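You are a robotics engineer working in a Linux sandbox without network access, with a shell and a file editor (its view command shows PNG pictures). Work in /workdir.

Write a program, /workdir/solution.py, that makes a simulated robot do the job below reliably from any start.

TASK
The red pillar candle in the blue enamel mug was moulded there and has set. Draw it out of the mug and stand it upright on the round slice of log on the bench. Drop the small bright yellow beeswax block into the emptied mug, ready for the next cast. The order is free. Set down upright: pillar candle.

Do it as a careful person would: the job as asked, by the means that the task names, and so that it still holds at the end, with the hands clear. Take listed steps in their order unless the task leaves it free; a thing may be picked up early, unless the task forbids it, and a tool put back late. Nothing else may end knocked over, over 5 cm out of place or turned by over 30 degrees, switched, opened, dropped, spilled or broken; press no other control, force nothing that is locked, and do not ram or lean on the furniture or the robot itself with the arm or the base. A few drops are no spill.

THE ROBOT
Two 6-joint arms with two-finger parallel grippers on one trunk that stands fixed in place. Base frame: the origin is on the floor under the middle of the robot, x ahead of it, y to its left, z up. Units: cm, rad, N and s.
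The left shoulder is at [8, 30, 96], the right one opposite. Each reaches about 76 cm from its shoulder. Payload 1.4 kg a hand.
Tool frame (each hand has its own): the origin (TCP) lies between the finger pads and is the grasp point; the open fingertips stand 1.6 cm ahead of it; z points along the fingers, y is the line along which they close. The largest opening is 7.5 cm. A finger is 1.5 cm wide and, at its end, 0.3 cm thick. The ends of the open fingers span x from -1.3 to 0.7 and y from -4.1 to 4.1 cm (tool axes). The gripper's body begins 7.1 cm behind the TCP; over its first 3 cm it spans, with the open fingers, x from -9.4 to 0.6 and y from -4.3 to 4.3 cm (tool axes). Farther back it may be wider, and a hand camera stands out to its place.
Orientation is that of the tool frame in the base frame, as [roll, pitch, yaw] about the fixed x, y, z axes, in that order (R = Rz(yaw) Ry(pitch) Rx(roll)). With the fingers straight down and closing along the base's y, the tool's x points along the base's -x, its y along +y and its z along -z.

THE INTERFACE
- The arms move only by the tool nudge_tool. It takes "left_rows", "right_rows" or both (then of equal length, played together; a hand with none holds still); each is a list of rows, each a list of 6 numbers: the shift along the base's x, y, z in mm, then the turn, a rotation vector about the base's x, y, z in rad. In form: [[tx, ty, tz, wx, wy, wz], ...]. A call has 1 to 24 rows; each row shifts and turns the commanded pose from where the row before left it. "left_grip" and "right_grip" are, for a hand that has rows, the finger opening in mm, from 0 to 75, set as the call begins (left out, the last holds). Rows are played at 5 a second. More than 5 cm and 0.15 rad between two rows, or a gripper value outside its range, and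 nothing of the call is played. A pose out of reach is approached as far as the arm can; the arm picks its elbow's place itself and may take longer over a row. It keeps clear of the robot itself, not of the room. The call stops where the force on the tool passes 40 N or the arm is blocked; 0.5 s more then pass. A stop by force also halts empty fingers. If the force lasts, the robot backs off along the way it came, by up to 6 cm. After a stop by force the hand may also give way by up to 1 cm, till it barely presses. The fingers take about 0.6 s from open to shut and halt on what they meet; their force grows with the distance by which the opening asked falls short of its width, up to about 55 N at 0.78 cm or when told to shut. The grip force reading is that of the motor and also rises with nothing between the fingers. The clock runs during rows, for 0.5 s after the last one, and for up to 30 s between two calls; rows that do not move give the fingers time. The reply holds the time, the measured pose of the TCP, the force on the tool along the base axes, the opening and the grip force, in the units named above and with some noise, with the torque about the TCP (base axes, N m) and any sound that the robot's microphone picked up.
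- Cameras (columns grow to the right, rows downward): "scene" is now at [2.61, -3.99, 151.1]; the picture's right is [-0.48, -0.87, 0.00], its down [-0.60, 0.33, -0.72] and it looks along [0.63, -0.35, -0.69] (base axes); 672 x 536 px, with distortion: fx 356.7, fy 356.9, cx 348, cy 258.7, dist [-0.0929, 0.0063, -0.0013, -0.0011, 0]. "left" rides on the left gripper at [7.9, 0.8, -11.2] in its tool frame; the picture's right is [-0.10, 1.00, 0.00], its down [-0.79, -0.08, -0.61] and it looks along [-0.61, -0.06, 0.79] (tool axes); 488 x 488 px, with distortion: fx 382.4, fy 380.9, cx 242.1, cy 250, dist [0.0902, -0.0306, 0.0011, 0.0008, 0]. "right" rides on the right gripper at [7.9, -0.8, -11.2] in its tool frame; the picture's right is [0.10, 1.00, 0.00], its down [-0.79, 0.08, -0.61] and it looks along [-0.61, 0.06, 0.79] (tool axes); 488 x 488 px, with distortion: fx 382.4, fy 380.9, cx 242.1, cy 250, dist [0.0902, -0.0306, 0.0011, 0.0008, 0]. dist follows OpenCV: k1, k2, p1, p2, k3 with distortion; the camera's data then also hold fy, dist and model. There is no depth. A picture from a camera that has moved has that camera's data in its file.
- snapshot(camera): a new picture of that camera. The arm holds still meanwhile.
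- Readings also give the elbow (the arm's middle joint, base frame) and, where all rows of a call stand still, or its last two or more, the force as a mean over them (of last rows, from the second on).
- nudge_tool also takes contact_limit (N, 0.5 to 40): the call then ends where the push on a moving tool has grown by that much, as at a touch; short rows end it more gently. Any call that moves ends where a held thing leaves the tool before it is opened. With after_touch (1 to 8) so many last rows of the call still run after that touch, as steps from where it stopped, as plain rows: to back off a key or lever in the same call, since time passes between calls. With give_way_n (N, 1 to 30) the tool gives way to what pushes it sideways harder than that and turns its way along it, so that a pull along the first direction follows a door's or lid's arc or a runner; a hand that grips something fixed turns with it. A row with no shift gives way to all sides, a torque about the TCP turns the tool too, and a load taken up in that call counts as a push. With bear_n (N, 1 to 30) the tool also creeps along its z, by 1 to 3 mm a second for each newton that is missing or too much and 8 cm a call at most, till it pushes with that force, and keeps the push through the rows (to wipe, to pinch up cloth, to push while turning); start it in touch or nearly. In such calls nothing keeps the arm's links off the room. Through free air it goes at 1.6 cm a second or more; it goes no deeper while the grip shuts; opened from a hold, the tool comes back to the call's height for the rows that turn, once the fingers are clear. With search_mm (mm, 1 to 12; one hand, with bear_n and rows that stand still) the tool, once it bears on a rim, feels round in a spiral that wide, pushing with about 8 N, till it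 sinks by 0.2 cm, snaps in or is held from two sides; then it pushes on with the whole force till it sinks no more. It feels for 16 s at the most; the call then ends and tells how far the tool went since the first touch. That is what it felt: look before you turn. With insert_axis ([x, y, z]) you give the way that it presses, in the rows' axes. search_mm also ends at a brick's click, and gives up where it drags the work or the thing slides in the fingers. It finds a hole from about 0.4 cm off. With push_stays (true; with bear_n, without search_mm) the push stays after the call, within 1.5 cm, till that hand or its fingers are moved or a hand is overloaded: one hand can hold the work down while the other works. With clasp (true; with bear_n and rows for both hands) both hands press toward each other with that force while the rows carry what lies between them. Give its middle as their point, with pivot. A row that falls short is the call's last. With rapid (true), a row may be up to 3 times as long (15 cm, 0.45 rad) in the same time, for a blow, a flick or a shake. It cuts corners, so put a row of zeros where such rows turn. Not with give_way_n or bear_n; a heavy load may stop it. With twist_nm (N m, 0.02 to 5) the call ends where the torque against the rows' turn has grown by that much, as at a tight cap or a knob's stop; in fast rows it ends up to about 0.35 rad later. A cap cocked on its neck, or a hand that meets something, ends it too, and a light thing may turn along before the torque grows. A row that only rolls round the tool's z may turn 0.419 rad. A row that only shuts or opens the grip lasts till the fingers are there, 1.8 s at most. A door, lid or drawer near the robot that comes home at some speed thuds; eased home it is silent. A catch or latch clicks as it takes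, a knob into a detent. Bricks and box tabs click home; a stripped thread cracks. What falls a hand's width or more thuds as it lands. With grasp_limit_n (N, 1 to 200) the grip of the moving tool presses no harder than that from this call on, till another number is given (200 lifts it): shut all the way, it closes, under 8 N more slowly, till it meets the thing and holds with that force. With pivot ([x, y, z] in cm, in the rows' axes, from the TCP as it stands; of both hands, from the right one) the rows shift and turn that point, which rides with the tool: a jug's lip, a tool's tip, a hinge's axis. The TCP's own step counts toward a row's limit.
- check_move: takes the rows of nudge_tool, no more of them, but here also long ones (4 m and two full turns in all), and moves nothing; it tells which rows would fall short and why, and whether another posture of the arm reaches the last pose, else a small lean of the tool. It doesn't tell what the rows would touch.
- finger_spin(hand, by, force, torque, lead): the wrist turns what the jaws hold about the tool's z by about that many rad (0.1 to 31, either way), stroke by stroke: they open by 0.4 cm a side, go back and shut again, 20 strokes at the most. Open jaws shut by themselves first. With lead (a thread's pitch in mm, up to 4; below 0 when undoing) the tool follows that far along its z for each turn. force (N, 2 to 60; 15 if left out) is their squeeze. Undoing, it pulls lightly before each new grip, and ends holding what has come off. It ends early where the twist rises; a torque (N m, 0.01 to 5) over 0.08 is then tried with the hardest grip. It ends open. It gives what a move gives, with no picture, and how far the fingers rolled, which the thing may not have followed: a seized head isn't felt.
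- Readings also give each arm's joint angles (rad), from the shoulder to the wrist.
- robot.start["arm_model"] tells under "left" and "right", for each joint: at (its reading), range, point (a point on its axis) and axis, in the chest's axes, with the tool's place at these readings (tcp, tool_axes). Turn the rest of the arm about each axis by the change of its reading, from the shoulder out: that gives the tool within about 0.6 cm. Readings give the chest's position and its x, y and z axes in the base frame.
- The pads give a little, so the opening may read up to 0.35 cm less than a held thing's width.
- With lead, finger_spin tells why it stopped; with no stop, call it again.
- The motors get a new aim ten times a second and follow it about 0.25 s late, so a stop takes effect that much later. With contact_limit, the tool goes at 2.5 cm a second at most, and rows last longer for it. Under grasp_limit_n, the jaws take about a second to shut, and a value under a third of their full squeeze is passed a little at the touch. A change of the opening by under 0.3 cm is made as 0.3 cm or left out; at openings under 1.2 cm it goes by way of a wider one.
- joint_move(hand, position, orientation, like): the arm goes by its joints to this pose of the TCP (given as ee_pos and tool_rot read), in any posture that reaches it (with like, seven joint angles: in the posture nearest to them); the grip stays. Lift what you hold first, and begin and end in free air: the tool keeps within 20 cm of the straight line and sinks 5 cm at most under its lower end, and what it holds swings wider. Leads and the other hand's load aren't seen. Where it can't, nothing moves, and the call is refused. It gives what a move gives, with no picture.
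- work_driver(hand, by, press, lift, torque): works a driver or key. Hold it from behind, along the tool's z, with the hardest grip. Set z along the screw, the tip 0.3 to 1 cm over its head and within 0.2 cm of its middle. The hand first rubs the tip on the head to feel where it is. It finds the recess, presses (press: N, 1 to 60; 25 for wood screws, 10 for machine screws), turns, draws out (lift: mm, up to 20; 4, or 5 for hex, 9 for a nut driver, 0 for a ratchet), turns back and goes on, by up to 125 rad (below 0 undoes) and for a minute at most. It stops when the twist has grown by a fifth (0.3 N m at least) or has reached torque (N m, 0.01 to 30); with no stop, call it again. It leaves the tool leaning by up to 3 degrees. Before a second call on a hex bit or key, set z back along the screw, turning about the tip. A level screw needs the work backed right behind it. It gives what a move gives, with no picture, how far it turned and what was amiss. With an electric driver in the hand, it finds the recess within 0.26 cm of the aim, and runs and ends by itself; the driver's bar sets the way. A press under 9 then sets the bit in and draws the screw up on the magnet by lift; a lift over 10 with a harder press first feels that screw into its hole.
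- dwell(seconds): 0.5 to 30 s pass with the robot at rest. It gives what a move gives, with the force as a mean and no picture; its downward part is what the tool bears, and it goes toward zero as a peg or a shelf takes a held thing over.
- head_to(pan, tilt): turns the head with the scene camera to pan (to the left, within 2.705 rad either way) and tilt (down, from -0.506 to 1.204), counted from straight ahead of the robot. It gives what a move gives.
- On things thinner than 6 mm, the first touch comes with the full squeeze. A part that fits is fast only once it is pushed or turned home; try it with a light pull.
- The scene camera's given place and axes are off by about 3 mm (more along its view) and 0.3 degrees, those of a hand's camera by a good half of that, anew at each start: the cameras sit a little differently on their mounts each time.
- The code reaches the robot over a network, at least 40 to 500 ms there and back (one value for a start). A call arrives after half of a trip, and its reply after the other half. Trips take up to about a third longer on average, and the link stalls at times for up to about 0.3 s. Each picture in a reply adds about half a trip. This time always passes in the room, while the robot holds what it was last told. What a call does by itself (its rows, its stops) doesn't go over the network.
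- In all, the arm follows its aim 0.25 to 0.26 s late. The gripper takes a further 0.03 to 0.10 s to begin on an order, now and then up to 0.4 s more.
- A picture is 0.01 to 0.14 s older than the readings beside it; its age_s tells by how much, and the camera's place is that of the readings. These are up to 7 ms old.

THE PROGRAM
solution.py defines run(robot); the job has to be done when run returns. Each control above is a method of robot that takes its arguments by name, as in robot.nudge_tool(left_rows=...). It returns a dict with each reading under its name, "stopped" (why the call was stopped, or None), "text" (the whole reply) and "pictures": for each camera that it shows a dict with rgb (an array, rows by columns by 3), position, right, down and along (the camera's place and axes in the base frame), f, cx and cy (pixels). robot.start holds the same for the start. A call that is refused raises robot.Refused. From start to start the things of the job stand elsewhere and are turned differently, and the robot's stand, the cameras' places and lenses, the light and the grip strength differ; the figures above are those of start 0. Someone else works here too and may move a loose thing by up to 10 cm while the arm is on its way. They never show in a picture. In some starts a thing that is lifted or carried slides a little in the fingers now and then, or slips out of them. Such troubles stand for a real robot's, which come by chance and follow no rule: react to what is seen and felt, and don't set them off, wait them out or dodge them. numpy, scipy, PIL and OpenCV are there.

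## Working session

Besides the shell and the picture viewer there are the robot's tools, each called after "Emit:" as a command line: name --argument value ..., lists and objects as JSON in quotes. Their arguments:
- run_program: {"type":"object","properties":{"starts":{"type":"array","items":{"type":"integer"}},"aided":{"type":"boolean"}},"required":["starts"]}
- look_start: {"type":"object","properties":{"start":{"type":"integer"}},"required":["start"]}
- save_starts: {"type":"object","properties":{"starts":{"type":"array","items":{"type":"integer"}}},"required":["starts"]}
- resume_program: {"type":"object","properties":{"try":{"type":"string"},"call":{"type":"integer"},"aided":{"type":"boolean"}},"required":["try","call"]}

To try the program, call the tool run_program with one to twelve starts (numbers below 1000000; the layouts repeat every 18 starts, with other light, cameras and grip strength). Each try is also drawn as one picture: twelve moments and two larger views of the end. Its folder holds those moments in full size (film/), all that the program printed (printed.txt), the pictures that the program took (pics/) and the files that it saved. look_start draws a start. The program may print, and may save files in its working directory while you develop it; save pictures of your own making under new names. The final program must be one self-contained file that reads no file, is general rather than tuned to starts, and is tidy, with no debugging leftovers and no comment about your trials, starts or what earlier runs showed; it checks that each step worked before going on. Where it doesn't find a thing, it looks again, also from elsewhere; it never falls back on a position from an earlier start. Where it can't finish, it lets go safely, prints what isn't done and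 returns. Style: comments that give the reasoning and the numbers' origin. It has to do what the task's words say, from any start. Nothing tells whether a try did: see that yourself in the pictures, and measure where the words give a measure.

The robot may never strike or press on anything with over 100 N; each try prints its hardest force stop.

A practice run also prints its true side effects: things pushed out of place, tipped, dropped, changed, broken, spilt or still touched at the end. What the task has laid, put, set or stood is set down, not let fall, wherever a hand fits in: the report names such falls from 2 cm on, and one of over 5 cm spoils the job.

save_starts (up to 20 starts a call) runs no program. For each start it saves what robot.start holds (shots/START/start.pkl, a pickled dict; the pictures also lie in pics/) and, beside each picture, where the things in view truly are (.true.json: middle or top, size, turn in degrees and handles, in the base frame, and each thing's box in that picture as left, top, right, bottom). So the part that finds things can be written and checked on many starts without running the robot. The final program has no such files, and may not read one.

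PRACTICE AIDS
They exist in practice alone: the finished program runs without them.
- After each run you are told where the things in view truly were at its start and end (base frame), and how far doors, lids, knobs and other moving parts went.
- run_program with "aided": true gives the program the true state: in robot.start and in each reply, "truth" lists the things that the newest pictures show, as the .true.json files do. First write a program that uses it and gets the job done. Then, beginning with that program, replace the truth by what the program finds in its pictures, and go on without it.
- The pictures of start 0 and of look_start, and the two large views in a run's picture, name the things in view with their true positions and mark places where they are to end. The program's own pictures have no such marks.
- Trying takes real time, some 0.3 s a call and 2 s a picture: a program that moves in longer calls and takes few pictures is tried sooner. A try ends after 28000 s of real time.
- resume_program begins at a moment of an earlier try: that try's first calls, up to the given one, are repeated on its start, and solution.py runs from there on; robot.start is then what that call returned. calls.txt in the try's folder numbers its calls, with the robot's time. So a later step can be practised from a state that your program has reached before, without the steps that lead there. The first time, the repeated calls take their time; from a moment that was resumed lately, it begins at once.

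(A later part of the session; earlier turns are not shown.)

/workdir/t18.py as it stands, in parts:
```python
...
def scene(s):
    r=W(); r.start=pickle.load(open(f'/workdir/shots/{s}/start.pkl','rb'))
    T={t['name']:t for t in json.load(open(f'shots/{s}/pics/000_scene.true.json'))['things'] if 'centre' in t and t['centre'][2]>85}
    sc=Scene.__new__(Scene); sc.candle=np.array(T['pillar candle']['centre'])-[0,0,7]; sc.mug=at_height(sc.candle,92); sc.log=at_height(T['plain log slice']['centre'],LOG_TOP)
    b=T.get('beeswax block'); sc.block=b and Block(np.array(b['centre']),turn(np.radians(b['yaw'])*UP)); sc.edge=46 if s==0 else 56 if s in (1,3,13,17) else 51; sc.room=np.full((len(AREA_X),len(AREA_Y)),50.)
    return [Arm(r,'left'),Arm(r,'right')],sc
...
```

View /workdir/runs/021_start108/film.png

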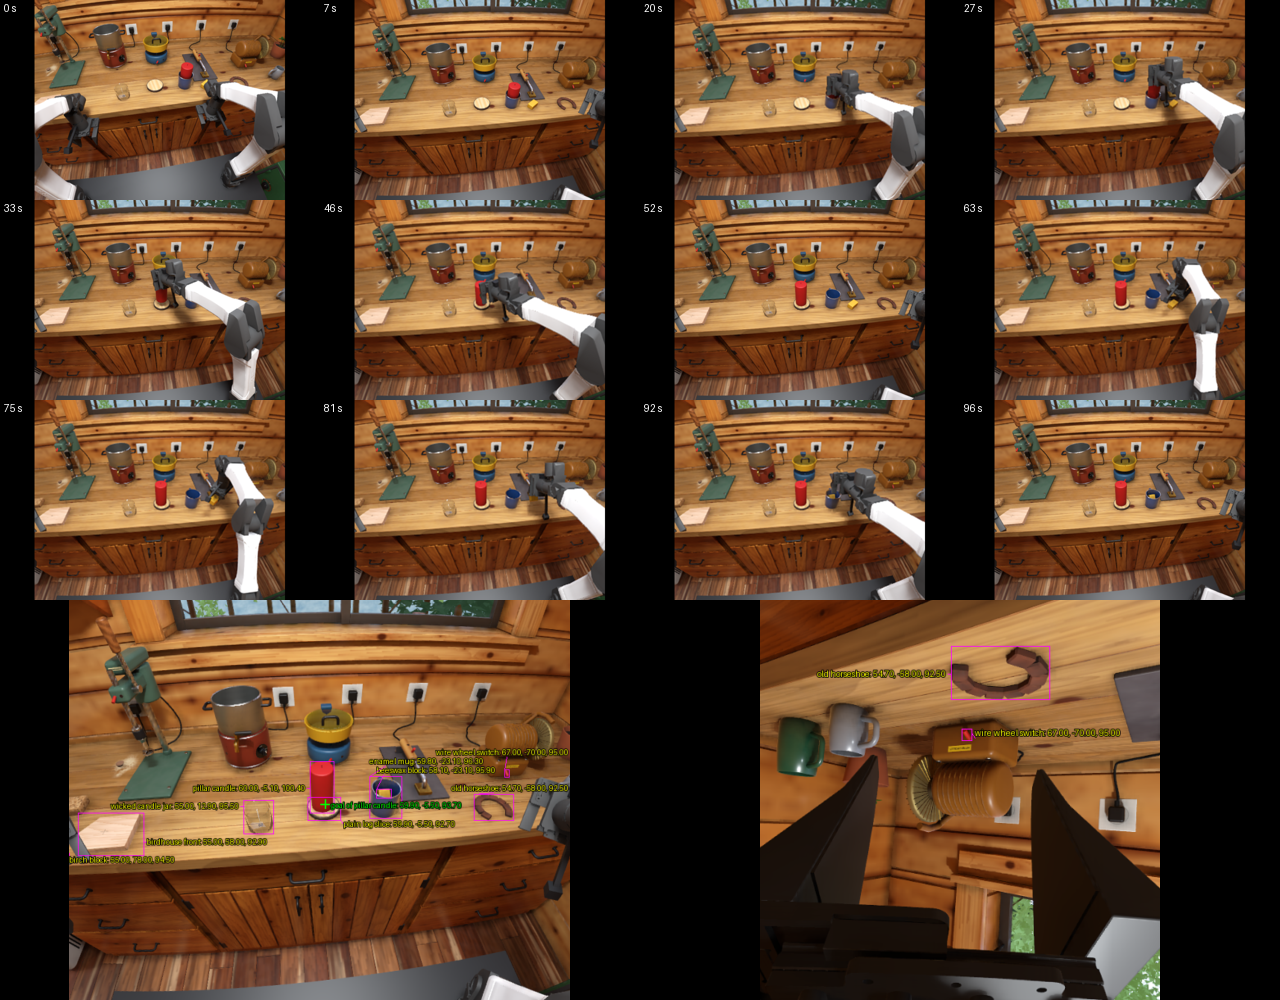

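Emit:
run_program --starts '[109,110,111,112,113,114,115,116,117]' --aided false

```text
start 109: the program ran to its end; ended at 99 s after 58 calls; force stops 0; side effects: none; picture: runs/022_start109/film.png
truly, at the start (base frame, cm): pillar candle middle [68.0, -2.0, 99.6], turned -90.0 degrees; plain log slice middle [74.0, 16.6, 92.7], turned 1.0 degrees; beeswax block middle [67.0, -16.4, 93.5], turned -6.0 degrees; wicked candle jar middle [65.0, 34.0, 95.5], turned -90.0 degrees; old horseshoe middle [64.7, -53.0, 92.5], turned -90.0 degrees; enamel mug middle [69.9, -2.0, 96.3], turned 0.0 degrees; birdhouse front middle [65.0, 63.0, 92.9], turned 2.0 degrees
truly, at the end (base frame, cm): pillar candle middle [73.6, 17.0, 100.4], turned -74.0 degrees; plain log slice middle [74.0, 16.6, 92.7], turned 1.0 degrees; beeswax block middle [67.5, -1.5, 95.6], turned 26.0 degrees; old horseshoe middle [64.7, -53.0, 92.5], turned -90.0 degrees; birdhouse front middle [65.0, 63.0, 92.9], turned 2.0 degrees; wicked candle jar middle [65.0, 34.0, 95.5], turned -90.0 degrees
truly, parts that move: wax spigot turns from 0 (shut) to 80 (open) degrees: 0 at the start, 0 to 0 on the way, 0 at the end; tumbler lid turns from 0 (shut) to 100 (open) degrees: -0 at the start, -0 to -0 on the way, -0 at the end; wax melter dial turns from 0 (shut) to 90 (open) degrees: 0 at the start, 0 to 0 on the way, 0 at the end; craft drawer slides from 0 (shut) to 420 (open) mm: 0 at the start, 0 to 0 on the way, 0 at the end; branding iron switch turns from 0 (shut) to 50 (open) degrees: -0 at the start, -0 to -0 on the way, -0 at the end; drill press ram slides from 0 (shut) to 80 (open) mm: -0 at the start, -0 to -0 on the way, -0 at the end; tumbler switch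 turns from 0 (shut) to 50 (open) degrees: 0 at the start, 0 to 0 on the way, 0 at the end
Done: the candle stands on the log and the block is in the mug.

start 110: the program ran to its end; ended at 102 s after 58 calls; force stops 0; side effects: none; picture: runs/022_start110/film.png
truly, at the start (base frame, cm): pillar candle middle [66.3, -7.0, 99.6], turned -90.0 degrees; plain log slice middle [69.4, 11.8, 92.7], turned 158.0 degrees; beeswax block middle [60.9, -15.8, 93.5], turned -175.0 degrees; wicked candle jar middle [63.3, 29.0, 95.5], turned -90.0 degrees; beeswax block middle [68.5, -22.1, 73.0], turned -94.0 degrees; enamel mug middle [68.2, -7.0, 96.3], turned 0.0 degrees; birdhouse front middle [60.0, 63.0, 92.9], turned 2.0 degrees; electric branding iron middle [79.2, -33.0, 95.6], turned 0.0 degrees; craft drawer middle [73.3, 6.0, 74.5], slid to 0.0 (shut 0.0, open 42.0)
truly, at the end (base frame, cm): pillar candle middle [69.0, 11.0, 100.4], turned -75.0 degrees; plain log slice middle [69.4, 11.8, 92.7], turned 158.0 degrees; beeswax block middle [64.4, -6.9, 95.6], turned -158.0 degrees; old horseshoe middle [59.7, -53.0, 92.5], turned -90.0 degrees; birdhouse front middle [60.0, 63.0, 92.9], turned 2.0 degrees; wicked candle jar middle [63.3, 29.0, 95.5], turned -90.0 degrees
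truly, parts that move: craft drawer slides from 0 (shut) to 420 (open) mm: 0 at the start, 0 to 0 on the way, 0 at the end; tumbler lid turns from 0 (shut) to 100 (open) degrees: -0 at the start, -0 to -0 on the way, -0 at the end; wax spigot turns from 0 (shut) to 80 (open) degrees: 0 at the start, 0 to 0 on the way, 0 at the end; wax melter dial turns from 0 (shut) to 90 (open) degrees: 0 at the start, 0 to 0 on the way, 0 at the end; tumbler switch turns from 0 (shut) to 50 (open) degrees: 0 at the start, 0 to 0 on the way, 0 at the end; branding iron switch turns from 0 (shut) to 50 (open) degrees: -0 at the start, -0 to -0 on the way, -0 at the end
Done: the candle stands on the log and the block is in the mug.

start 111: the program ran to its end; ended at 114 s after 72 calls; force stops 0; side effects: none; picture: runs/022_start111/film.png
truly, at the start (base frame, cm): pillar candle middle [68.0, 4.6, 99.6], turned -90.0 degrees; plain log slice middle [63.7, 16.9, 92.7], turned -124.0 degrees; beeswax block middle [59.7, -23.1, 93.5], turned 43.0 degrees; wicked candle jar middle [65.0, 40.6, 95.5], turned -90.0 degrees; enamel mug middle [69.9, 4.6, 96.3], turned 0.0 degrees; birdhouse front middle [65.0, 68.0, 92.9], turned 2.0 degrees
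truly, at the end (base frame, cm): pillar candle middle [63.7, 16.7, 100.4], turned -81.0 degrees; plain log slice middle [63.7, 16.9, 92.7], turned -124.0 degrees; beeswax block middle [66.8, 4.7, 95.6], turned 22.0 degrees; wicked candle jar middle [65.0, 40.6, 95.5], turned -90.0 degrees; old horseshoe middle [64.7, -48.0, 92.5], turned -90.0 degrees; birdhouse front middle [65.0, 68.0, 92.9], turned 2.0 degrees
truly, parts that move: wax spigot turns from 0 (shut) to 80 (open) degrees: 0 at the start, 0 to 0 on the way, 0 at the end; wax melter dial turns from 0 (shut) to 90 (open) degrees: 0 at the start, 0 to 0 on the way, 0 at the end; craft drawer slides from 0 (shut) to 420 (open) mm: 0 at the start, 0 to 0 on the way, 0 at the end; tumbler lid turns from 0 (shut) to 100 (open) degrees: -0 at the start, -0 to -0 on the way, -0 at the end; branding iron switch turns from 0 (shut) to 50 (open) degrees: -0 at the start, -0 to -0 on the way, -0 at the end; tumbler switch turns from 0 (shut) to 50 (open) degrees: 0 at the start, 0 to 0 on the way, 0 at the end
Looking again: the left arm stopped: stopped in row 6 (left hand): the held thing left the tool; the commanded pose is now the measured one
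Done: the candle stands on the log and the block is in the mug.

start 112: the program ran to its end; ended at 94 s after 56 calls; force stops 0; side effects: none; picture: runs/022_start112/film.png
truly, at the start (base frame, cm): pillar candle middle [70.4, -7.0, 99.6], turned -90.0 degrees; plain log slice middle [58.8, 9.8, 92.7], turned -162.0 degrees; beeswax block middle [59.0, -12.6, 93.5], turned -173.0 degrees; wicked candle jar middle [67.4, 29.0, 95.5], turned -90.0 degrees; beeswax block middle [68.6, 32.0, 73.0], turned -98.0 degrees; beeswax block middle [68.5, 23.1, 73.0], turned -100.0 degrees; beeswax block middle [68.5, 41.1, 73.0], turned -100.0 degrees; birdhouse front middle [60.0, 63.0, 92.9], turned 2.0 degrees; enamel mug middle [72.3, -7.0, 96.3], turned 0.0 degrees; electric branding iron middle [79.2, -33.0, 95.6], turned 0.0 degrees; craft drawer middle [73.3, 6.0, 74.5], slid to 0.0 (shut 0.0, open 42.0)
truly, at the end (base frame, cm): pillar candle middle [59.2, 9.8, 100.4], turned -61.0 degrees; plain log slice middle [58.8, 9.8, 92.7], turned -162.0 degrees; beeswax block middle [69.8, -8.1, 95.6], turned 171.0 degrees; old horseshoe middle [59.7, -53.0, 92.5], turned -90.0 degrees; birdhouse front middle [60.0, 63.0, 92.9], turned 2.0 degrees; wicked candle jar middle [67.4, 29.0, 95.5], turned -90.0 degrees
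truly, parts that move: craft drawer slides from 0 (shut) to 420 (open) mm: 0 at the start, 0 to 0 on the way, 0 at the end; tumbler lid turns from 0 (shut) to 100 (open) degrees: -0 at the start, -0 to -0 on the way, -0 at the end; wax spigot turns from 0 (shut) to 80 (open) degrees: 0 at the start, 0 to 0 on the way, 0 at the end; wax melter dial turns from 0 (shut) to 90 (open) degrees: 0 at the start, 0 to 0 on the way, 0 at the end
Done: the candle stands on the log and the block is in the mug.

start 113: the program ran to its end; ended at 105 s after 68 calls; force stops 0; side effects: none; picture: runs/022_start113/film.png
truly, at the start (base frame, cm): pillar candle middle [63.0, -21.9, 99.6], turned -90.0 degrees; plain log slice middle [66.1, -0.7, 92.7], turned 32.0 degrees; beeswax block middle [54.4, -36.8, 93.5], turned -105.0 degrees; enamel mug middle [64.9, -21.9, 96.3], turned 0.0 degrees; wicked candle jar middle [60.0, 14.1, 95.5], turned -90.0 degrees; beeswax block middle [68.5, -27.1, 73.0], turned -94.0 degrees; beeswax block middle [68.6, 27.0, 73.0], turned -98.0 degrees; beeswax block middle [68.5, 36.1, 73.0], turned -100.0 degrees; beeswax block middle [68.4, -18.2, 73.0], turned -90.0 degrees; beeswax block middle [68.5, 18.1, 73.0], turned -100.0 degrees; electric branding iron middle [79.2, -38.0, 95.6], turned 0.0 degrees; branding iron switch middle [82.0, -38.0, 99.4], turned to -0.0 degrees (shut 0.0, open 50.0)
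truly, at the end (base frame, cm): pillar candle middle [66.3, -0.4, 100.4], turned -73.0 degrees; plain log slice middle [66.1, -0.7, 92.7], turned 32.0 degrees; beeswax block middle [61.4, -22.1, 95.6], turned -167.0 degrees; birdhouse front middle [60.0, 58.0, 92.9], turned 2.0 degrees; old horseshoe middle [59.7, -58.0, 92.5], turned -90.0 degrees; birch block middle [60.0, 78.0, 94.5], turned -86.0 degrees; enamel mug middle [64.8, -21.9, 96.3], turned 0.0 degrees
truly, parts that move: branding iron switch turns from 0 (shut) to 50 (open) degrees: -0 at the start, -0 to -0 on the way, -0 at the end; tumbler switch turns from 0 (shut) to 50 (open) degrees: 0 at the start, 0 to 0 on the way, 0 at the end; tumbler lid turns from 0 (shut) to 100 (open) degrees: -0 at the start, -0 to -0 on the way, -0 at the end; craft drawer slides from 0 (shut) to 420 (open) mm: 0 at the start, 0 to 0 on the way, 0 at the end; wax melter dial turns from 0 (shut) to 90 (open) degrees: 0 at the start, 0 to 0 on the way, 0 at the end; wax spigot turns from 0 (shut) to 80 (open) degrees: 0 at the start, 0 to 0 on the way, 0 at the end; wire wheel switch turns from 0 (shut) to 50 (open) degrees: -0 at the start, -0 to -0 on the way, -0 at the end
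Done: the candle stands on the log and the block is in the mug.

start 114: the program ran to its end; ended at 95 s after 57 calls; force stops 0; side effects: none; picture: runs/022_start114/film.png
truly, at the start (base frame, cm): pillar candle middle [63.0, -10.7, 99.6], turned -90.0 degrees; plain log slice middle [67.3, 8.7, 92.7], turned 163.0 degrees; beeswax block middle [57.1, -34.3, 93.5], turned 131.0 degrees; wicked candle jar middle [60.0, 25.3, 95.5], turned -90.0 degrees; old horseshoe middle [59.7, -48.0, 92.5], turned -90.0 degrees; enamel mug middle [64.9, -10.7, 96.3], turned 0.0 degrees; beeswax block middle [68.5, 28.1, 73.0], turned -100.0 degrees; beeswax block middle [68.6, 37.0, 73.0], turned -98.0 degrees; beeswax block middle [68.3, 19.2, 73.0], turned -97.0 degrees; craft drawer middle [73.3, 11.0, 74.5], slid to 0.0 (shut 0.0, open 42.0); electric branding iron middle [79.2, -28.0, 95.6], turned 0.0 degrees; birdhouse front middle [60.0, 68.0, 92.9], turned 2.0 degrees; wire wheel switch middle [72.0, -60.0, 95.0], turned to -0.0 degrees (shut 0.0, open 50.0)
truly, at the end (base frame, cm): pillar candle middle [67.2, 8.4, 100.4], turned -74.0 degrees; plain log slice middle [67.3, 8.7, 92.7], turned 163.0 degrees; beeswax block middle [62.5, -11.8, 95.6], turned 170.0 degrees; old horseshoe middle [59.7, -48.0, 92.5], turned -90.0 degrees; birdhouse front middle [60.0, 68.0, 92.9], turned 2.0 degrees; wicked candle jar middle [60.0, 25.3, 95.5], turned -90.0 degrees; polish slurry jug middle [61.0, -75.8, 96.0], turned -90.0 degrees; wire wheel switch middle [72.0, -60.0, 95.0], turned to -0.0 degrees (shut 0.0, open 50.0)
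truly, parts that move: craft drawer slides from 0 (shut) to 420 (open) mm: 0 at the start, 0 to 0 on the way, 0 at the end; wire wheel switch turns from 0 (shut) to 50 (open) degrees: -0 at the start, -0 to -0 on the way, -0 at the end; tumbler switch turns from 0 (shut) to 50 (open) degrees: 0 at the start, 0 to 0 on the way, 0 at the end; tumbler lid turns from 0 (shut) to 100 (open) degrees: -0 at the start, -0 to -0 on the way, -0 at the end; branding iron switch turns from 0 (shut) to 50 (open) degrees: -0 at the start, -0 to -0 on the way, -0 at the end; wax spigot turns from 0 (shut) to 80 (open) degrees: 0 at the start, 0 to 0 on the way, 0 at the end; wax melter dial turns from 0 (shut) to 90 (open) degrees: 0 at the start, 0 to 0 on the way, 0 at the end; wire brush wheel turns from 0 (shut) to 360 (open) degrees: 0 at the start, 0 to 0 on the way, 0 at the end
Done: the candle stands on the log and the block is in the mug.

start 115: the program ran to its end; ended at 113 s after 55 calls; force stops 0; side effects: none; picture: runs/022_start115/film.png
truly, at the start (base frame, cm): pillar candle middle [63.0, -12.3, 99.6], turned -90.0 degrees; plain log slice middle [59.4, 3.8, 92.7], turned -24.0 degrees; beeswax block middle [58.5, -34.0, 93.5], turned 51.0 degrees; wicked candle jar middle [60.0, 23.7, 95.5], turned -90.0 degrees; enamel mug middle [64.9, -12.3, 96.3], turned 0.0 degrees; beeswax block middle [68.5, 28.1, 73.0], turned -100.0 degrees; beeswax block middle [68.3, 19.2, 73.0], turned -97.0 degrees; beeswax block middle [68.5, -17.1, 73.0], turned -94.0 degrees; craft drawer middle [73.3, 11.0, 74.5], slid to 0.0 (shut 0.0, open 42.0); electric branding iron middle [79.2, -28.0, 95.6], turned 0.0 degrees; wire wheel switch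 middle [72.0, -60.0, 95.0], turned to -0.0 degrees (shut 0.0, open 50.0)
truly, at the end (base frame, cm): pillar candle middle [59.8, 4.4, 100.4], turned -74.0 degrees; plain log slice middle [59.4, 3.8, 92.7], turned -24.0 degrees; beeswax block middle [63.1, -12.0, 95.7], turned 22.0 degrees; old horseshoe middle [59.7, -48.0, 92.5], turned -90.0 degrees; birdhouse front middle [60.0, 68.0, 92.9], turned 2.0 degrees; wicked candle jar middle [60.0, 23.7, 95.5], turned -90.0 degrees; polish slurry jug middle [61.0, -75.8, 96.0], turned -90.0 degrees; wire wheel switch middle [72.0, -60.0, 95.0], turned to -0.0 degrees (shut 0.0, open 50.0)
truly, parts that move: craft drawer slides from 0 (shut) to 420 (open) mm: 0 at the start, 0 to 0 on the way, 0 at the end; wire wheel switch turns from 0 (shut) to 50 (open) degrees: -0 at the start, -0 to -0 on the way, -0 at the end; branding iron switch turns from 0 (shut) to 50 (open) degrees: -0 at the start, -0 to -0 on the way, -0 at the end; tumbler switch turns from 0 (shut) to 50 (open) degrees: 0 at the start, 0 to 0 on the way, 0 at the end; tumbler lid turns from 0 (shut) to 100 (open) degrees: -0 at the start, -0 to -0 on the way, -0 at the end; wax melter dial turns from 0 (shut) to 90 (open) degrees: 0 at the start, 0 to 0 on the way, 0 at the end; wax spigot turns from 0 (shut) to 80 (open) degrees: 0 at the start, 0 to 0 on the way, 0 at the end; wire brush wheel turns from 0 (shut) to 360 (open) degrees: 0 at the start, 0 to 0 on the way, 0 at the end
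Done: the candle stands on the log and the block is in the mug.

start 116: the program ran to its end; ended at 132 s after 85 calls; force stops 0; side effects: none; picture: runs/022_start116/film.png
truly, at the start (base frame, cm): pillar candle middle [59.2, -12.0, 99.6], turned -90.0 degrees; plain log slice middle [67.9, 13.4, 92.7], turned -24.0 degrees; beeswax block middle [55.5, -24.1, 93.5], turned 80.0 degrees; wicked candle jar middle [56.2, 24.0, 95.5], turned -90.0 degrees; enamel mug middle [61.1, -12.0, 96.3], turned 0.0 degrees; beeswax block middle [68.6, 27.0, 73.0], turned -98.0 degrees; birdhouse front middle [60.0, 58.0, 92.9], turned 2.0 degrees; beeswax block middle [68.4, -18.2, 73.0], turned -90.0 degrees; beeswax block middle [68.5, 18.1, 73.0], turned -100.0 degrees; old horseshoe middle [59.7, -58.0, 92.5], turned -90.0 degrees; electric branding iron middle [79.2, -38.0, 95.6], turned 0.0 degrees
truly, at the end (base frame, cm): pillar candle middle [68.1, 13.0, 100.4], turned -63.0 degrees; plain log slice middle [68.3, 13.4, 92.7], turned -24.0 degrees; beeswax block middle [59.6, -13.1, 95.6], turned -9.0 degrees; birdhouse front middle [60.0, 58.0, 92.9], turned 2.0 degrees; old horseshoe middle [59.7, -58.0, 92.5], turned -90.0 degrees; wicked candle jar middle [56.2, 24.0, 95.5], turned -90.0 degrees; birch block middle [60.0, 78.0, 94.5], turned -86.0 degrees
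truly, parts that move: wax spigot turns from 0 (shut) to 80 (open) degrees: 0 at the start, 0 to 0 on the way, 0 at the end; craft drawer slides from 0 (shut) to 420 (open) mm: 0 at the start, 0 to 0 on the way, 0 at the end; tumbler lid turns from 0 (shut) to 100 (open) degrees: -0 at the start, -0 to -0 on the way, -0 at the end; wax melter dial turns from 0 (shut) to 90 (open) degrees: 0 at the start, 0 to 0 on the way, 0 at the end; tumbler switch turns from 0 (shut) to 50 (open) degrees: 0 at the start, 0 to 0 on the way, 0 at the end; branding iron switch turns from 0 (shut) to 50 (open) degrees: -0 at the start, -0 to -0 on the way, -0 at the end; drill press ram slides from 0 (shut) to 80 (open) mm: -0 at the start, -0 to -0 on the way, -0 at the end; drill press switch turns from 0 (shut) to 50 (open) degrees: -0 at the start, -0 to -0 on the way, -0 at the end
Done: the candle stands on the log and the block is in the mug.

start 117: the program ran to its end; ended at 103 s after 63 calls; force stops 0; side effects: none; picture: runs/022_start117/film.png
truly, at the start (base frame, cm): pillar candle middle [63.0, -18.8, 99.6], turned -90.0 degrees; plain log slice middle [71.1, 3.0, 92.7], turned 80.0 degrees; beeswax block middle [55.7, -28.3, 93.5], turned 82.0 degrees; wicked candle jar middle [60.0, 17.2, 95.5], turned -90.0 degrees; enamel mug middle [64.9, -18.8, 96.3], turned 0.0 degrees; beeswax block middle [68.6, 27.0, 73.0], turned -98.0 degrees; beeswax block middle [68.5, 36.1, 73.0], turned -100.0 degrees; birdhouse front middle [60.0, 58.0, 92.9], turned 2.0 degrees; old horseshoe middle [59.7, -58.0, 92.5], turned -90.0 degrees; beeswax block middle [68.5, 18.1, 73.0], turned -100.0 degrees; electric branding iron middle [79.2, -38.0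, 95.6], turned 0.0 degrees
truly, at the end (base frame, cm): pillar candle middle [71.9, 3.2, 100.4], turned -73.0 degrees; plain log slice middle [71.1, 3.0, 92.7], turned 80.0 degrees; beeswax block middle [61.9, -18.0, 95.6], turned 32.0 degrees; birdhouse front middle [60.0, 58.0, 92.9], turned 2.0 degrees; old horseshoe middle [59.7, -58.0, 92.5], turned -90.0 degrees; birch block middle [60.0, 78.0, 94.5], turned -86.0 degrees; wicked candle jar middle [60.0, 17.2, 95.5], turned -90.0 degrees; enamel mug middle [64.8, -18.7, 96.3], turned 0.0 degrees
truly, parts that move: tumbler lid turns from 0 (shut) to 100 (open) degrees: -0 at the start, -0 to -0 on the way, -0 at the end; craft drawer slides from 0 (shut) to 420 (open) mm: 0 at the start, 0 to 0 on the way, 0 at the end; wax melter dial turns from 0 (shut) to 90 (open) degrees: 0 at the start, 0 to 0 on the way, 0 at the end; wax spigot turns from 0 (shut) to 80 (open) degrees: 0 at the start, 0 to 0 on the way, 0 at the end
Done: the candle stands on the log and the block is in the mug.
```

```bash
cd /workdir && ls runs/022_start111 runs/022_start111/pics runs/022_start111/film | head -70; cat > endm.py <<'EOF'
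import sys,glob,json,numpy as np
from PIL import Image, ImageDraw
dirs=sorted(d for p in sys.argv[2:] for d in glob.glob('runs/%s_start*'%p))
tiles=[]
for d in dirs:
    f=sorted(glob.glob(d+'/pics/*scene.png'))[-1]
    im=Image.open(f).convert('RGB')
    a=np.asarray(im).astype(float)
    r,g,b=np.log(a+6).transpose(2,0,1); t=r-2*g+b; t-=np.median(t)
    import cv2
    m=cv2.GaussianBlur((t>1.1).astype(np.float32),(0,0),8); m[:215]=0; m[400:]=0
    y,x=np.unravel_index(m.argmax(),m.shape)
    c=im.crop((x-70,y-55,x+150,y+75)).resize((440,260),Image.LANCZOS)
    ImageDraw.Draw(c).text((4,4),d.split('/')[1],fill=(255,255,255))
    tiles.append(c)
W=3;H=(len(tiles)+W-1)//W
out=Image.new('RGB',(440*W,260*H))
for i,t in enumerate(tiles): out.paste(t,(440*(i%W),260*(i//W)))
out.save(sys.argv[1])
EOF
python endm.py end_a.png 021 022
```

```text
runs/022_start111:
calls.txt
film
film.png
pics
printed.txt
solution.py

runs/022_start111/film:
00_0s.png
01_7s.png
02_18s.png
03_35s.png
04_41s.png
05_52s.png
06_59s.png
07_70s.png
08_81s.png
09_99s.png
10_113s.png
11_114s.png

runs/022_start111/pics:
000_left.json
000_left.png
000_right.json
000_right.png
000_scene.json
000_scene.png
005_scene.json
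005_scene.png
009_left.json
009_left.png
011_left.json
011_left.png
013_left.json
013_left.png
028_scene.json
028_scene.png
032_left.json
032_left.png
034_left.json
034_left.png
036_left.json
036_left.png
043_left.json
043_left.png
045_left.json
045_left.png
048_scene.json
048_scene.png
049_left.json
049_left.png
060_scene.json
060_scene.png
065_right.json
065_right.png
068_right.json
068_right.png
078_right.json
078_right.png
090_scene.json
090_scene.png
```

Emit:
run_program --starts '[118,119,120,121,122,123,124,125]' --aided false

```text
start 118: the program ran to its end; ended at 198 s after 106 calls; force stops 0; side effects: none; picture: runs/023_start118/film.png
truly, at the start (base frame, cm): pillar candle middle [63.0, -13.8, 99.6], turned -90.0 degrees; plain log slice middle [60.2, 5.1, 92.7], turned -35.0 degrees; wicked candle jar middle [60.0, 22.2, 95.5], turned -90.0 degrees; enamel mug middle [64.9, -13.8, 96.3], turned 0.0 degrees; beeswax block middle [68.5, -22.1, 73.0], turned -94.0 degrees; electric branding iron middle [79.2, -33.0, 95.6], turned 0.0 degrees; craft drawer middle [73.3, 6.0, 74.5], slid to 0.0 (shut 0.0, open 42.0)
truly, at the end (base frame, cm): pillar candle middle [60.3, 4.8, 100.4], turned -74.0 degrees; plain log slice middle [60.2, 5.1, 92.7], turned -35.0 degrees; beeswax block middle [64.2, -14.4, 95.6], turned 5.0 degrees; old horseshoe middle [59.7, -53.0, 92.5], turned -90.0 degrees; birdhouse front middle [60.0, 63.0, 92.9], turned 2.0 degrees; wicked candle jar middle [60.0, 22.2, 95.5], turned -90.0 degrees
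truly, parts that move: craft drawer slides from 0 (shut) to 420 (open) mm: 0 at the start, 0 to 0 on the way, 0 at the end; tumbler lid turns from 0 (shut) to 100 (open) degrees: -0 at the start, -0 to -0 on the way, -0 at the end; wax melter dial turns from 0 (shut) to 90 (open) degrees: 0 at the start, 0 to 0 on the way, 0 at the end; wax spigot turns from 0 (shut) to 80 (open) degrees: 0 at the start, 0 to 0 on the way, 0 at the end; wire wheel switch turns from 0 (shut) to 50 (open) degrees: -0 at the start, -0 to -0 on the way, -0 at the end; tumbler switch turns from 0 (shut) to 50 (open) degrees: 0 at the start, 0 to 0 on the way, 0 at the end; branding iron switch turns from 0 (shut) to 50 (open) degrees: -0 at the start, -0 to -0 on the way, -0 at the end
Looking again: the right arm stopped: stopped in row 5 (right hand): the held thing left the tool; the commanded pose is now the measured one
Done: the candle stands on the log and the block is in the mug.

start 119: the program ran to its end; ended at 102 s after 62 calls; force stops 0; side effects: none; picture: runs/023_start119/film.png
truly, at the start (base frame, cm): pillar candle middle [59.0, -12.0, 99.6], turned -90.0 degrees; plain log slice middle [55.6, 1.8, 92.7], turned -103.0 degrees; beeswax block middle [57.9, -28.5, 93.5], turned 54.0 degrees; wicked candle jar middle [56.0, 24.0, 95.5], turned -90.0 degrees; enamel mug middle [60.9, -12.0, 96.3], turned 0.0 degrees; beeswax block middle [68.6, 27.0, 73.0], turned -98.0 degrees; beeswax block middle [68.5, 36.1, 73.0], turned -100.0 degrees; birdhouse front middle [60.0, 58.0, 92.9], turned 2.0 degrees; beeswax block middle [68.5, 18.1, 73.0], turned -100.0 degrees; electric branding iron middle [79.2, -38.0, 95.6], turned 0.0 degrees
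truly, at the end (base frame, cm): pillar candle middle [55.5, 1.4, 100.4], turned -74.0 degrees; plain log slice middle [55.6, 1.8, 92.7], turned -103.0 degrees; beeswax block middle [57.5, -11.1, 95.6], turned 37.0 degrees; birdhouse front middle [60.0, 58.0, 92.9], turned 2.0 degrees; old horseshoe middle [59.7, -58.0, 92.5], turned -90.0 degrees; wicked candle jar middle [56.0, 24.0, 95.5], turned -90.0 degrees; birch block middle [60.0, 78.0, 94.5], turned -86.0 degrees
truly, parts that move: craft drawer slides from 0 (shut) to 420 (open) mm: 0 at the start, 0 to 0 on the way, 0 at the end; tumbler lid turns from 0 (shut) to 100 (open) degrees: -0 at the start, -0 to -0 on the way, -0 at the end; wax spigot turns from 0 (shut) to 80 (open) degrees: 0 at the start, 0 to 0 on the way, 0 at the end; wax melter dial turns from 0 (shut) to 90 (open) degrees: 0 at the start, 0 to 0 on the way, 0 at the end; wire wheel switch turns from 0 (shut) to 50 (open) degrees: -0 at the start, -0 to -0 on the way, -0 at the end; tumbler switch turns from 0 (shut) to 50 (open) degrees: 0 at the start, 0 to 0 on the way, 0 at the end
Done: the candle stands on the log and the block is in the mug.

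start 120: the program ran to its end; ended at 151 s after 86 calls; force stops 0; side effects: none; picture: runs/023_start120/film.png
truly, at the start (base frame, cm): pillar candle middle [63.0, -14.5, 99.6], turned -90.0 degrees; plain log slice middle [70.4, 9.6, 92.7], turned 0.0 degrees; beeswax block middle [55.6, -39.4, 93.5], turned -134.0 degrees; wicked candle jar middle [60.0, 21.5, 95.5], turned -90.0 degrees; enamel mug middle [64.9, -14.5, 96.3], turned 0.0 degrees; beeswax block middle [68.5, -22.1, 73.0], turned -94.0 degrees; birdhouse front middle [60.0, 63.0, 92.9], turned 2.0 degrees; electric branding iron middle [79.2, -33.0, 95.6], turned 0.0 degrees; craft drawer middle [73.3, 6.0, 74.5], slid to 0.0 (shut 0.0, open 42.0)
truly, at the end (base frame, cm): pillar candle middle [70.2, 9.4, 100.4], turned -70.0 degrees; plain log slice middle [70.4, 9.6, 92.7], turned 0.0 degrees; beeswax block middle [62.1, -15.6, 95.6], turned 171.0 degrees; old horseshoe middle [59.7, -53.0, 92.5], turned -90.0 degrees; birdhouse front middle [60.0, 63.0, 92.9], turned 2.0 degrees; wicked candle jar middle [60.0, 21.5, 95.5], turned -90.0 degrees
truly, parts that move: craft drawer slides from 0 (shut) to 420 (open) mm: 0 at the start, 0 to 0 on the way, 0 at the end; tumbler lid turns from 0 (shut) to 100 (open) degrees: -0 at the start, -0 to -0 on the way, -0 at the end; wax spigot turns from 0 (shut) to 80 (open) degrees: 0 at the start, 0 to 0 on the way, 0 at the end; wax melter dial turns from 0 (shut) to 90 (open) degrees: 0 at the start, 0 to 0 on the way, 0 at the end; wire brush wheel turns from 0 (shut) to 360 (open) degrees: 0 at the start, 0 to 0 on the way, 0 at the end; tumbler switch turns from 0 (shut) to 50 (open) degrees: 0 at the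 start, 0 to 0 on the way, 0 at the end; branding iron switch turns from 0 (shut) to 50 (open) degrees: -0 at the start, -0 to -0 on the way, -0 at the end
Done: the candle stands on the log and the block is in the mug.

start 121: the program ran to its end; ended at 100 s after 60 calls; force stops 0; side effects: none; picture: runs/023_start121/film.png
truly, at the start (base frame, cm): pillar candle middle [68.0, 7.7, 99.6], turned -90.0 degrees; plain log slice middle [65.5, 28.4, 92.7], turned 58.0 degrees; beeswax block middle [60.5, -4.9, 93.5], turned -158.0 degrees; wicked candle jar middle [65.0, 43.7, 95.5], turned -90.0 degrees; old horseshoe middle [64.7, -53.0, 92.5], turned -90.0 degrees; enamel mug middle [69.9, 7.7, 96.3], turned 0.0 degrees; birdhouse front middle [65.0, 63.0, 92.9], turned 2.0 degrees
truly, at the end (base frame, cm): pillar candle middle [65.7, 29.1, 100.4], turned -76.0 degrees; plain log slice middle [65.5, 28.4, 92.7], turned 58.0 degrees; beeswax block middle [67.1, 6.9, 95.6], turned 175.0 degrees; wicked candle jar middle [65.0, 43.7, 95.5], turned -90.0 degrees; old horseshoe middle [64.7, -53.0, 92.5], turned -90.0 degrees; birdhouse front middle [65.0, 63.0, 92.9], turned 2.0 degrees
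truly, parts that move: wax spigot turns from 0 (shut) to 80 (open) degrees: 0 at the start, 0 to 0 on the way, 0 at the end; wax melter dial turns from 0 (shut) to 90 (open) degrees: 0 at the start, 0 to 0 on the way, 0 at the end; craft drawer slides from 0 (shut) to 420 (open) mm: 0 at the start, 0 to 0 on the way, 0 at the end; tumbler lid turns from 0 (shut) to 100 (open) degrees: -0 at the start, -0 to -0 on the way, -0 at the end; branding iron switch turns from 0 (shut) to 50 (open) degrees: -0 at the start, -0 to -0 on the way, -0 at the end; drill press ram slides from 0 (shut) to 80 (open) mm: -0 at the start, -0 to -0 on the way, -0 at the end; drill press switch turns from 0 (shut) to 50 (open) degrees: -0 at the start, -0 to -0 on the way, -0 at the end; drill press lever turns from 0 (shut) to 85 (open) degrees: -0 at the start, -0 to -0 on the way, -0 at the end
Done: the candle stands on the log and the block is in the mug.

start 122: the program ran to its end; ended at 100 s after 63 calls; force stops 0; side effects: none; picture: runs/023_start122/film.png
truly, at the start (base frame, cm): pillar candle middle [63.0, -8.4, 99.6], turned -90.0 degrees; plain log slice middle [64.4, 11.0, 92.7], turned 26.0 degrees; beeswax block middle [64.5, -17.8, 93.5], turned 179.0 degrees; wicked candle jar middle [60.0, 27.6, 95.5], turned -90.0 degrees; beeswax block middle [68.5, 28.1, 73.0], turned -100.0 degrees; enamel mug middle [64.9, -8.4, 96.3], turned 0.0 degrees; beeswax block middle [68.6, 37.0, 73.0], turned -98.0 degrees; beeswax block middle [68.3, 19.2, 73.0], turned -97.0 degrees; beeswax block middle [68.5, -17.1, 73.0], turned -94.0 degrees; craft drawer middle [73.3, 11.0, 74.5], slid to 0.0 (shut 0.0, open 42.0); electric branding iron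 middle [79.2, -28.0, 95.6], turned 0.0 degrees; birdhouse front middle [60.0, 68.0, 92.9], turned 2.0 degrees; wire wheel switch middle [72.0, -60.0, 95.0], turned to -0.0 degrees (shut 0.0, open 50.0)
truly, at the end (base frame, cm): pillar candle middle [65.0, 11.1, 100.4], turned -74.0 degrees; plain log slice middle [64.4, 11.0, 92.7], turned 26.0 degrees; beeswax block middle [62.3, -7.5, 95.6], turned -148.0 degrees; old horseshoe middle [59.7, -48.0, 92.5], turned -90.0 degrees; birdhouse front middle [60.0, 68.0, 92.9], turned 2.0 degrees; wicked candle jar middle [60.0, 27.6, 95.5], turned -90.0 degrees; polish slurry jug middle [61.0, -75.8, 96.0], turned -90.0 degrees; wire wheel switch middle [72.0, -60.0, 95.0], turned to -0.0 degrees (shut 0.0, open 50.0)
truly, parts that move: craft drawer slides from 0 (shut) to 420 (open) mm: 0 at the start, 0 to 0 on the way, 0 at the end; wire wheel switch turns from 0 (shut) to 50 (open) degrees: -0 at the start, -0 to -0 on the way, -0 at the end; tumbler lid turns from 0 (shut) to 100 (open) degrees: -0 at the start, -0 to -0 on the way, -0 at the end; wax spigot turns from 0 (shut) to 80 (open) degrees: 0 at the start, 0 to 0 on the way, 0 at the end; wax melter dial turns from 0 (shut) to 90 (open) degrees: 0 at the start, 0 to 0 on the way, 0 at the end; tumbler switch turns from 0 (shut) to 50 (open) degrees: 0 at the start, 0 to 0 on the way, 0 at the end
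Done: the candle stands on the log and the block is in the mug.

start 123: the program ran to its end; ended at 125 s after 68 calls; force stops 0; side effects: none; picture: runs/023_start123/film.png
truly, at the start (base frame, cm): pillar candle middle [63.0, -17.1, 99.6], turned -90.0 degrees; plain log slice middle [59.0, -1.4, 92.7], turned -65.0 degrees; beeswax block middle [57.3, -27.0, 93.5], turned -142.0 degrees; wicked candle jar middle [60.0, 18.9, 95.5], turned -90.0 degrees; enamel mug middle [64.9, -17.1, 96.3], turned 0.0 degrees; beeswax block middle [68.6, 32.0, 73.0], turned -98.0 degrees; beeswax block middle [68.5, 23.1, 73.0], turned -100.0 degrees; birdhouse front middle [60.0, 63.0, 92.9], turned 2.0 degrees; electric branding iron middle [79.2, -33.0, 95.6], turned 0.0 degrees; branding iron switch middle [82.0, -33.0, 99.4], turned to -0.0 degrees (shut 0.0, open 50.0); craft drawer middle [73.3, 6.0, 74.5], slid to 0.0 (shut 0.0, open 42.0)
truly, at the end (base frame, cm): pillar candle middle [59.6, -1.6, 100.4], turned -73.0 degrees; plain log slice middle [59.0, -1.4, 92.7], turned -65.0 degrees; beeswax block middle [63.0, -16.6, 95.9], turned -166.0 degrees; old horseshoe middle [59.7, -53.0, 92.5], turned -90.0 degrees; birdhouse front middle [60.0, 63.0, 92.9], turned 2.0 degrees; wicked candle jar middle [60.0, 18.9, 95.5], turned -90.0 degrees
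truly, parts that move: branding iron switch turns from 0 (shut) to 50 (open) degrees: -0 at the start, -0 to -0 on the way, -0 at the end; craft drawer slides from 0 (shut) to 420 (open) mm: 0 at the start, 0 to 0 on the way, 0 at the end; wire wheel switch turns from 0 (shut) to 50 (open) degrees: -0 at the start, -0 to -0 on the way, -0 at the end; tumbler switch turns from 0 (shut) to 50 (open) degrees: 0 at the start, 0 to 0 on the way, 0 at the end; tumbler lid turns from 0 (shut) to 100 (open) degrees: -0 at the start, -0 to -0 on the way, -0 at the end; wax melter dial turns from 0 (shut) to 90 (open) degrees: 0 at the start, 0 to 0 on the way, 0 at the end; wax spigot turns from 0 (shut) to 80 (open) degrees: 0 at the start, 0 to 0 on the way, 0 at the end
Done: the candle stands on the log and the block is in the mug.

start 124: the program ran to its end; ended at 104 s after 68 calls; force stops 0; side effects: none; picture: runs/023_start124/film.png
truly, at the start (base frame, cm): pillar candle middle [63.0, -14.4, 99.6], turned -90.0 degrees; plain log slice middle [67.4, 10.2, 92.7], turned 82.0 degrees; beeswax block middle [54.6, -33.1, 93.5], turned 53.0 degrees; wicked candle jar middle [60.0, 21.6, 95.5], turned -90.0 degrees; enamel mug middle [64.9, -14.4, 96.3], turned 0.0 degrees; beeswax block middle [68.6, 32.0, 73.0], turned -98.0 degrees; beeswax block middle [68.5, 23.1, 73.0], turned -100.0 degrees; birdhouse front middle [60.0, 63.0, 92.9], turned 2.0 degrees; electric branding iron middle [79.2, -33.0, 95.6], turned 0.0 degrees; craft drawer middle [73.3, 6.0, 74.5], slid to 0.0 (shut 0.0, open 42.0)
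truly, at the end (base frame, cm): pillar candle middle [67.9, 9.8, 100.4], turned -70.0 degrees; plain log slice middle [67.4, 10.2, 92.7], turned 82.0 degrees; beeswax block middle [61.3, -14.5, 95.6], turned 20.0 degrees; birdhouse front middle [60.0, 63.0, 92.9], turned 2.0 degrees; old horseshoe middle [59.7, -53.0, 92.5], turned -90.0 degrees; wicked candle jar middle [60.0, 21.6, 95.5], turned -90.0 degrees
truly, parts that move: craft drawer slides from 0 (shut) to 420 (open) mm: 0 at the start, 0 to 0 on the way, 0 at the end; tumbler lid turns from 0 (shut) to 100 (open) degrees: -0 at the start, -0 to -0 on the way, -0 at the end; wax spigot turns from 0 (shut) to 80 (open) degrees: 0 at the start, 0 to 0 on the way, 0 at the end; wax melter dial turns from 0 (shut) to 90 (open) degrees: 0 at the start, 0 to 0 on the way, 0 at the end; wire wheel switch turns from 0 (shut) to 50 (open) degrees: -0 at the start, -0 to -0 on the way, -0 at the end; tumbler switch turns from 0 (shut) to 50 (open) degrees: 0 at the start, 0 to 0 on the way, 0 at the end
Done: the candle stands on the log and the block is in the mug.

start 125: the program ran to its end; ended at 169 s after 103 calls; force stops 0; side effects: none; picture: runs/023_start125/film.png
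truly, at the start (base frame, cm): pillar candle middle [72.6, -12.0, 99.6], turned -90.0 degrees; plain log slice middle [70.4, 6.5, 92.7], turned 105.0 degrees; beeswax block middle [60.8, -30.9, 93.5], turned 85.0 degrees; wicked candle jar middle [69.6, 24.0, 95.5], turned -90.0 degrees; birdhouse front middle [65.0, 58.0, 92.9], turned 2.0 degrees; old horseshoe middle [64.7, -58.0, 92.5], turned -90.0 degrees; enamel mug middle [74.5, -12.0, 96.3], turned 0.0 degrees
truly, at the end (base frame, cm): pillar candle middle [70.3, 6.7, 100.4], turned -67.0 degrees; plain log slice middle [70.4, 6.5, 92.7], turned 105.0 degrees; beeswax block middle [72.7, -11.5, 95.9], turned 11.0 degrees; birdhouse front middle [65.0, 58.0, 92.9], turned 2.0 degrees; old horseshoe middle [64.7, -58.0, 92.5], turned -90.0 degrees
truly, parts that move: tumbler lid turns from 0 (shut) to 100 (open) degrees: -0 at the start, -0 to -0 on the way, -0 at the end; craft drawer slides from 0 (shut) to 420 (open) mm: 0 at the start, 0 to 0 on the way, 0 at the end; wax spigot turns from 0 (shut) to 80 (open) degrees: 0 at the start, 0 to 0 on the way, 0 at the end; wax melter dial turns from 0 (shut) to 90 (open) degrees: 0 at the start, 0 to 0 on the way, 0 at the end; tumbler switch turns from 0 (shut) to 50 (open) degrees: 0 at the start, 0 to 0 on the way, 0 at the end; wire wheel switch turns from 0 (shut) to 50 (open) degrees: -0 at the start, -0 to -0 on the way, -0 at the end; branding iron switch turns from 0 (shut) to 50 (open) degrees: -0 at the start, -0 to -0 on the way, -0 at the end
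Done: the candle stands on the log and the block is in the mug.
```

```bash
cd /workdir && python endm.py end_b.png 021 022 023; for s in 022_start111 023_start118; do echo == $s; grep -n -i -B3 -A3 "left the tool\|joint_move" runs/$s/calls.txt | cut -c1-160 | head -24; done
```

```text
== 022_start111
13-13 19.9 s nudge_tool
14-14 21.9 s nudge_tool
15-15 23.8 s nudge_tool
16:16 24.6 s joint_move
17-17 25.6 s nudge_tool
18-18 27.6 s nudge_tool
19-19 29.7 s nudge_tool
== 023_start118
18-18 30.8 s nudge_tool
19-19 33.1 s nudge_tool
20-20 34.8 s nudge_tool
21:21 35.9 s joint_move
22-22 37.2 s nudge_tool
23-23 39.5 s nudge_tool
24-24 42.0 s nudge_tool
```

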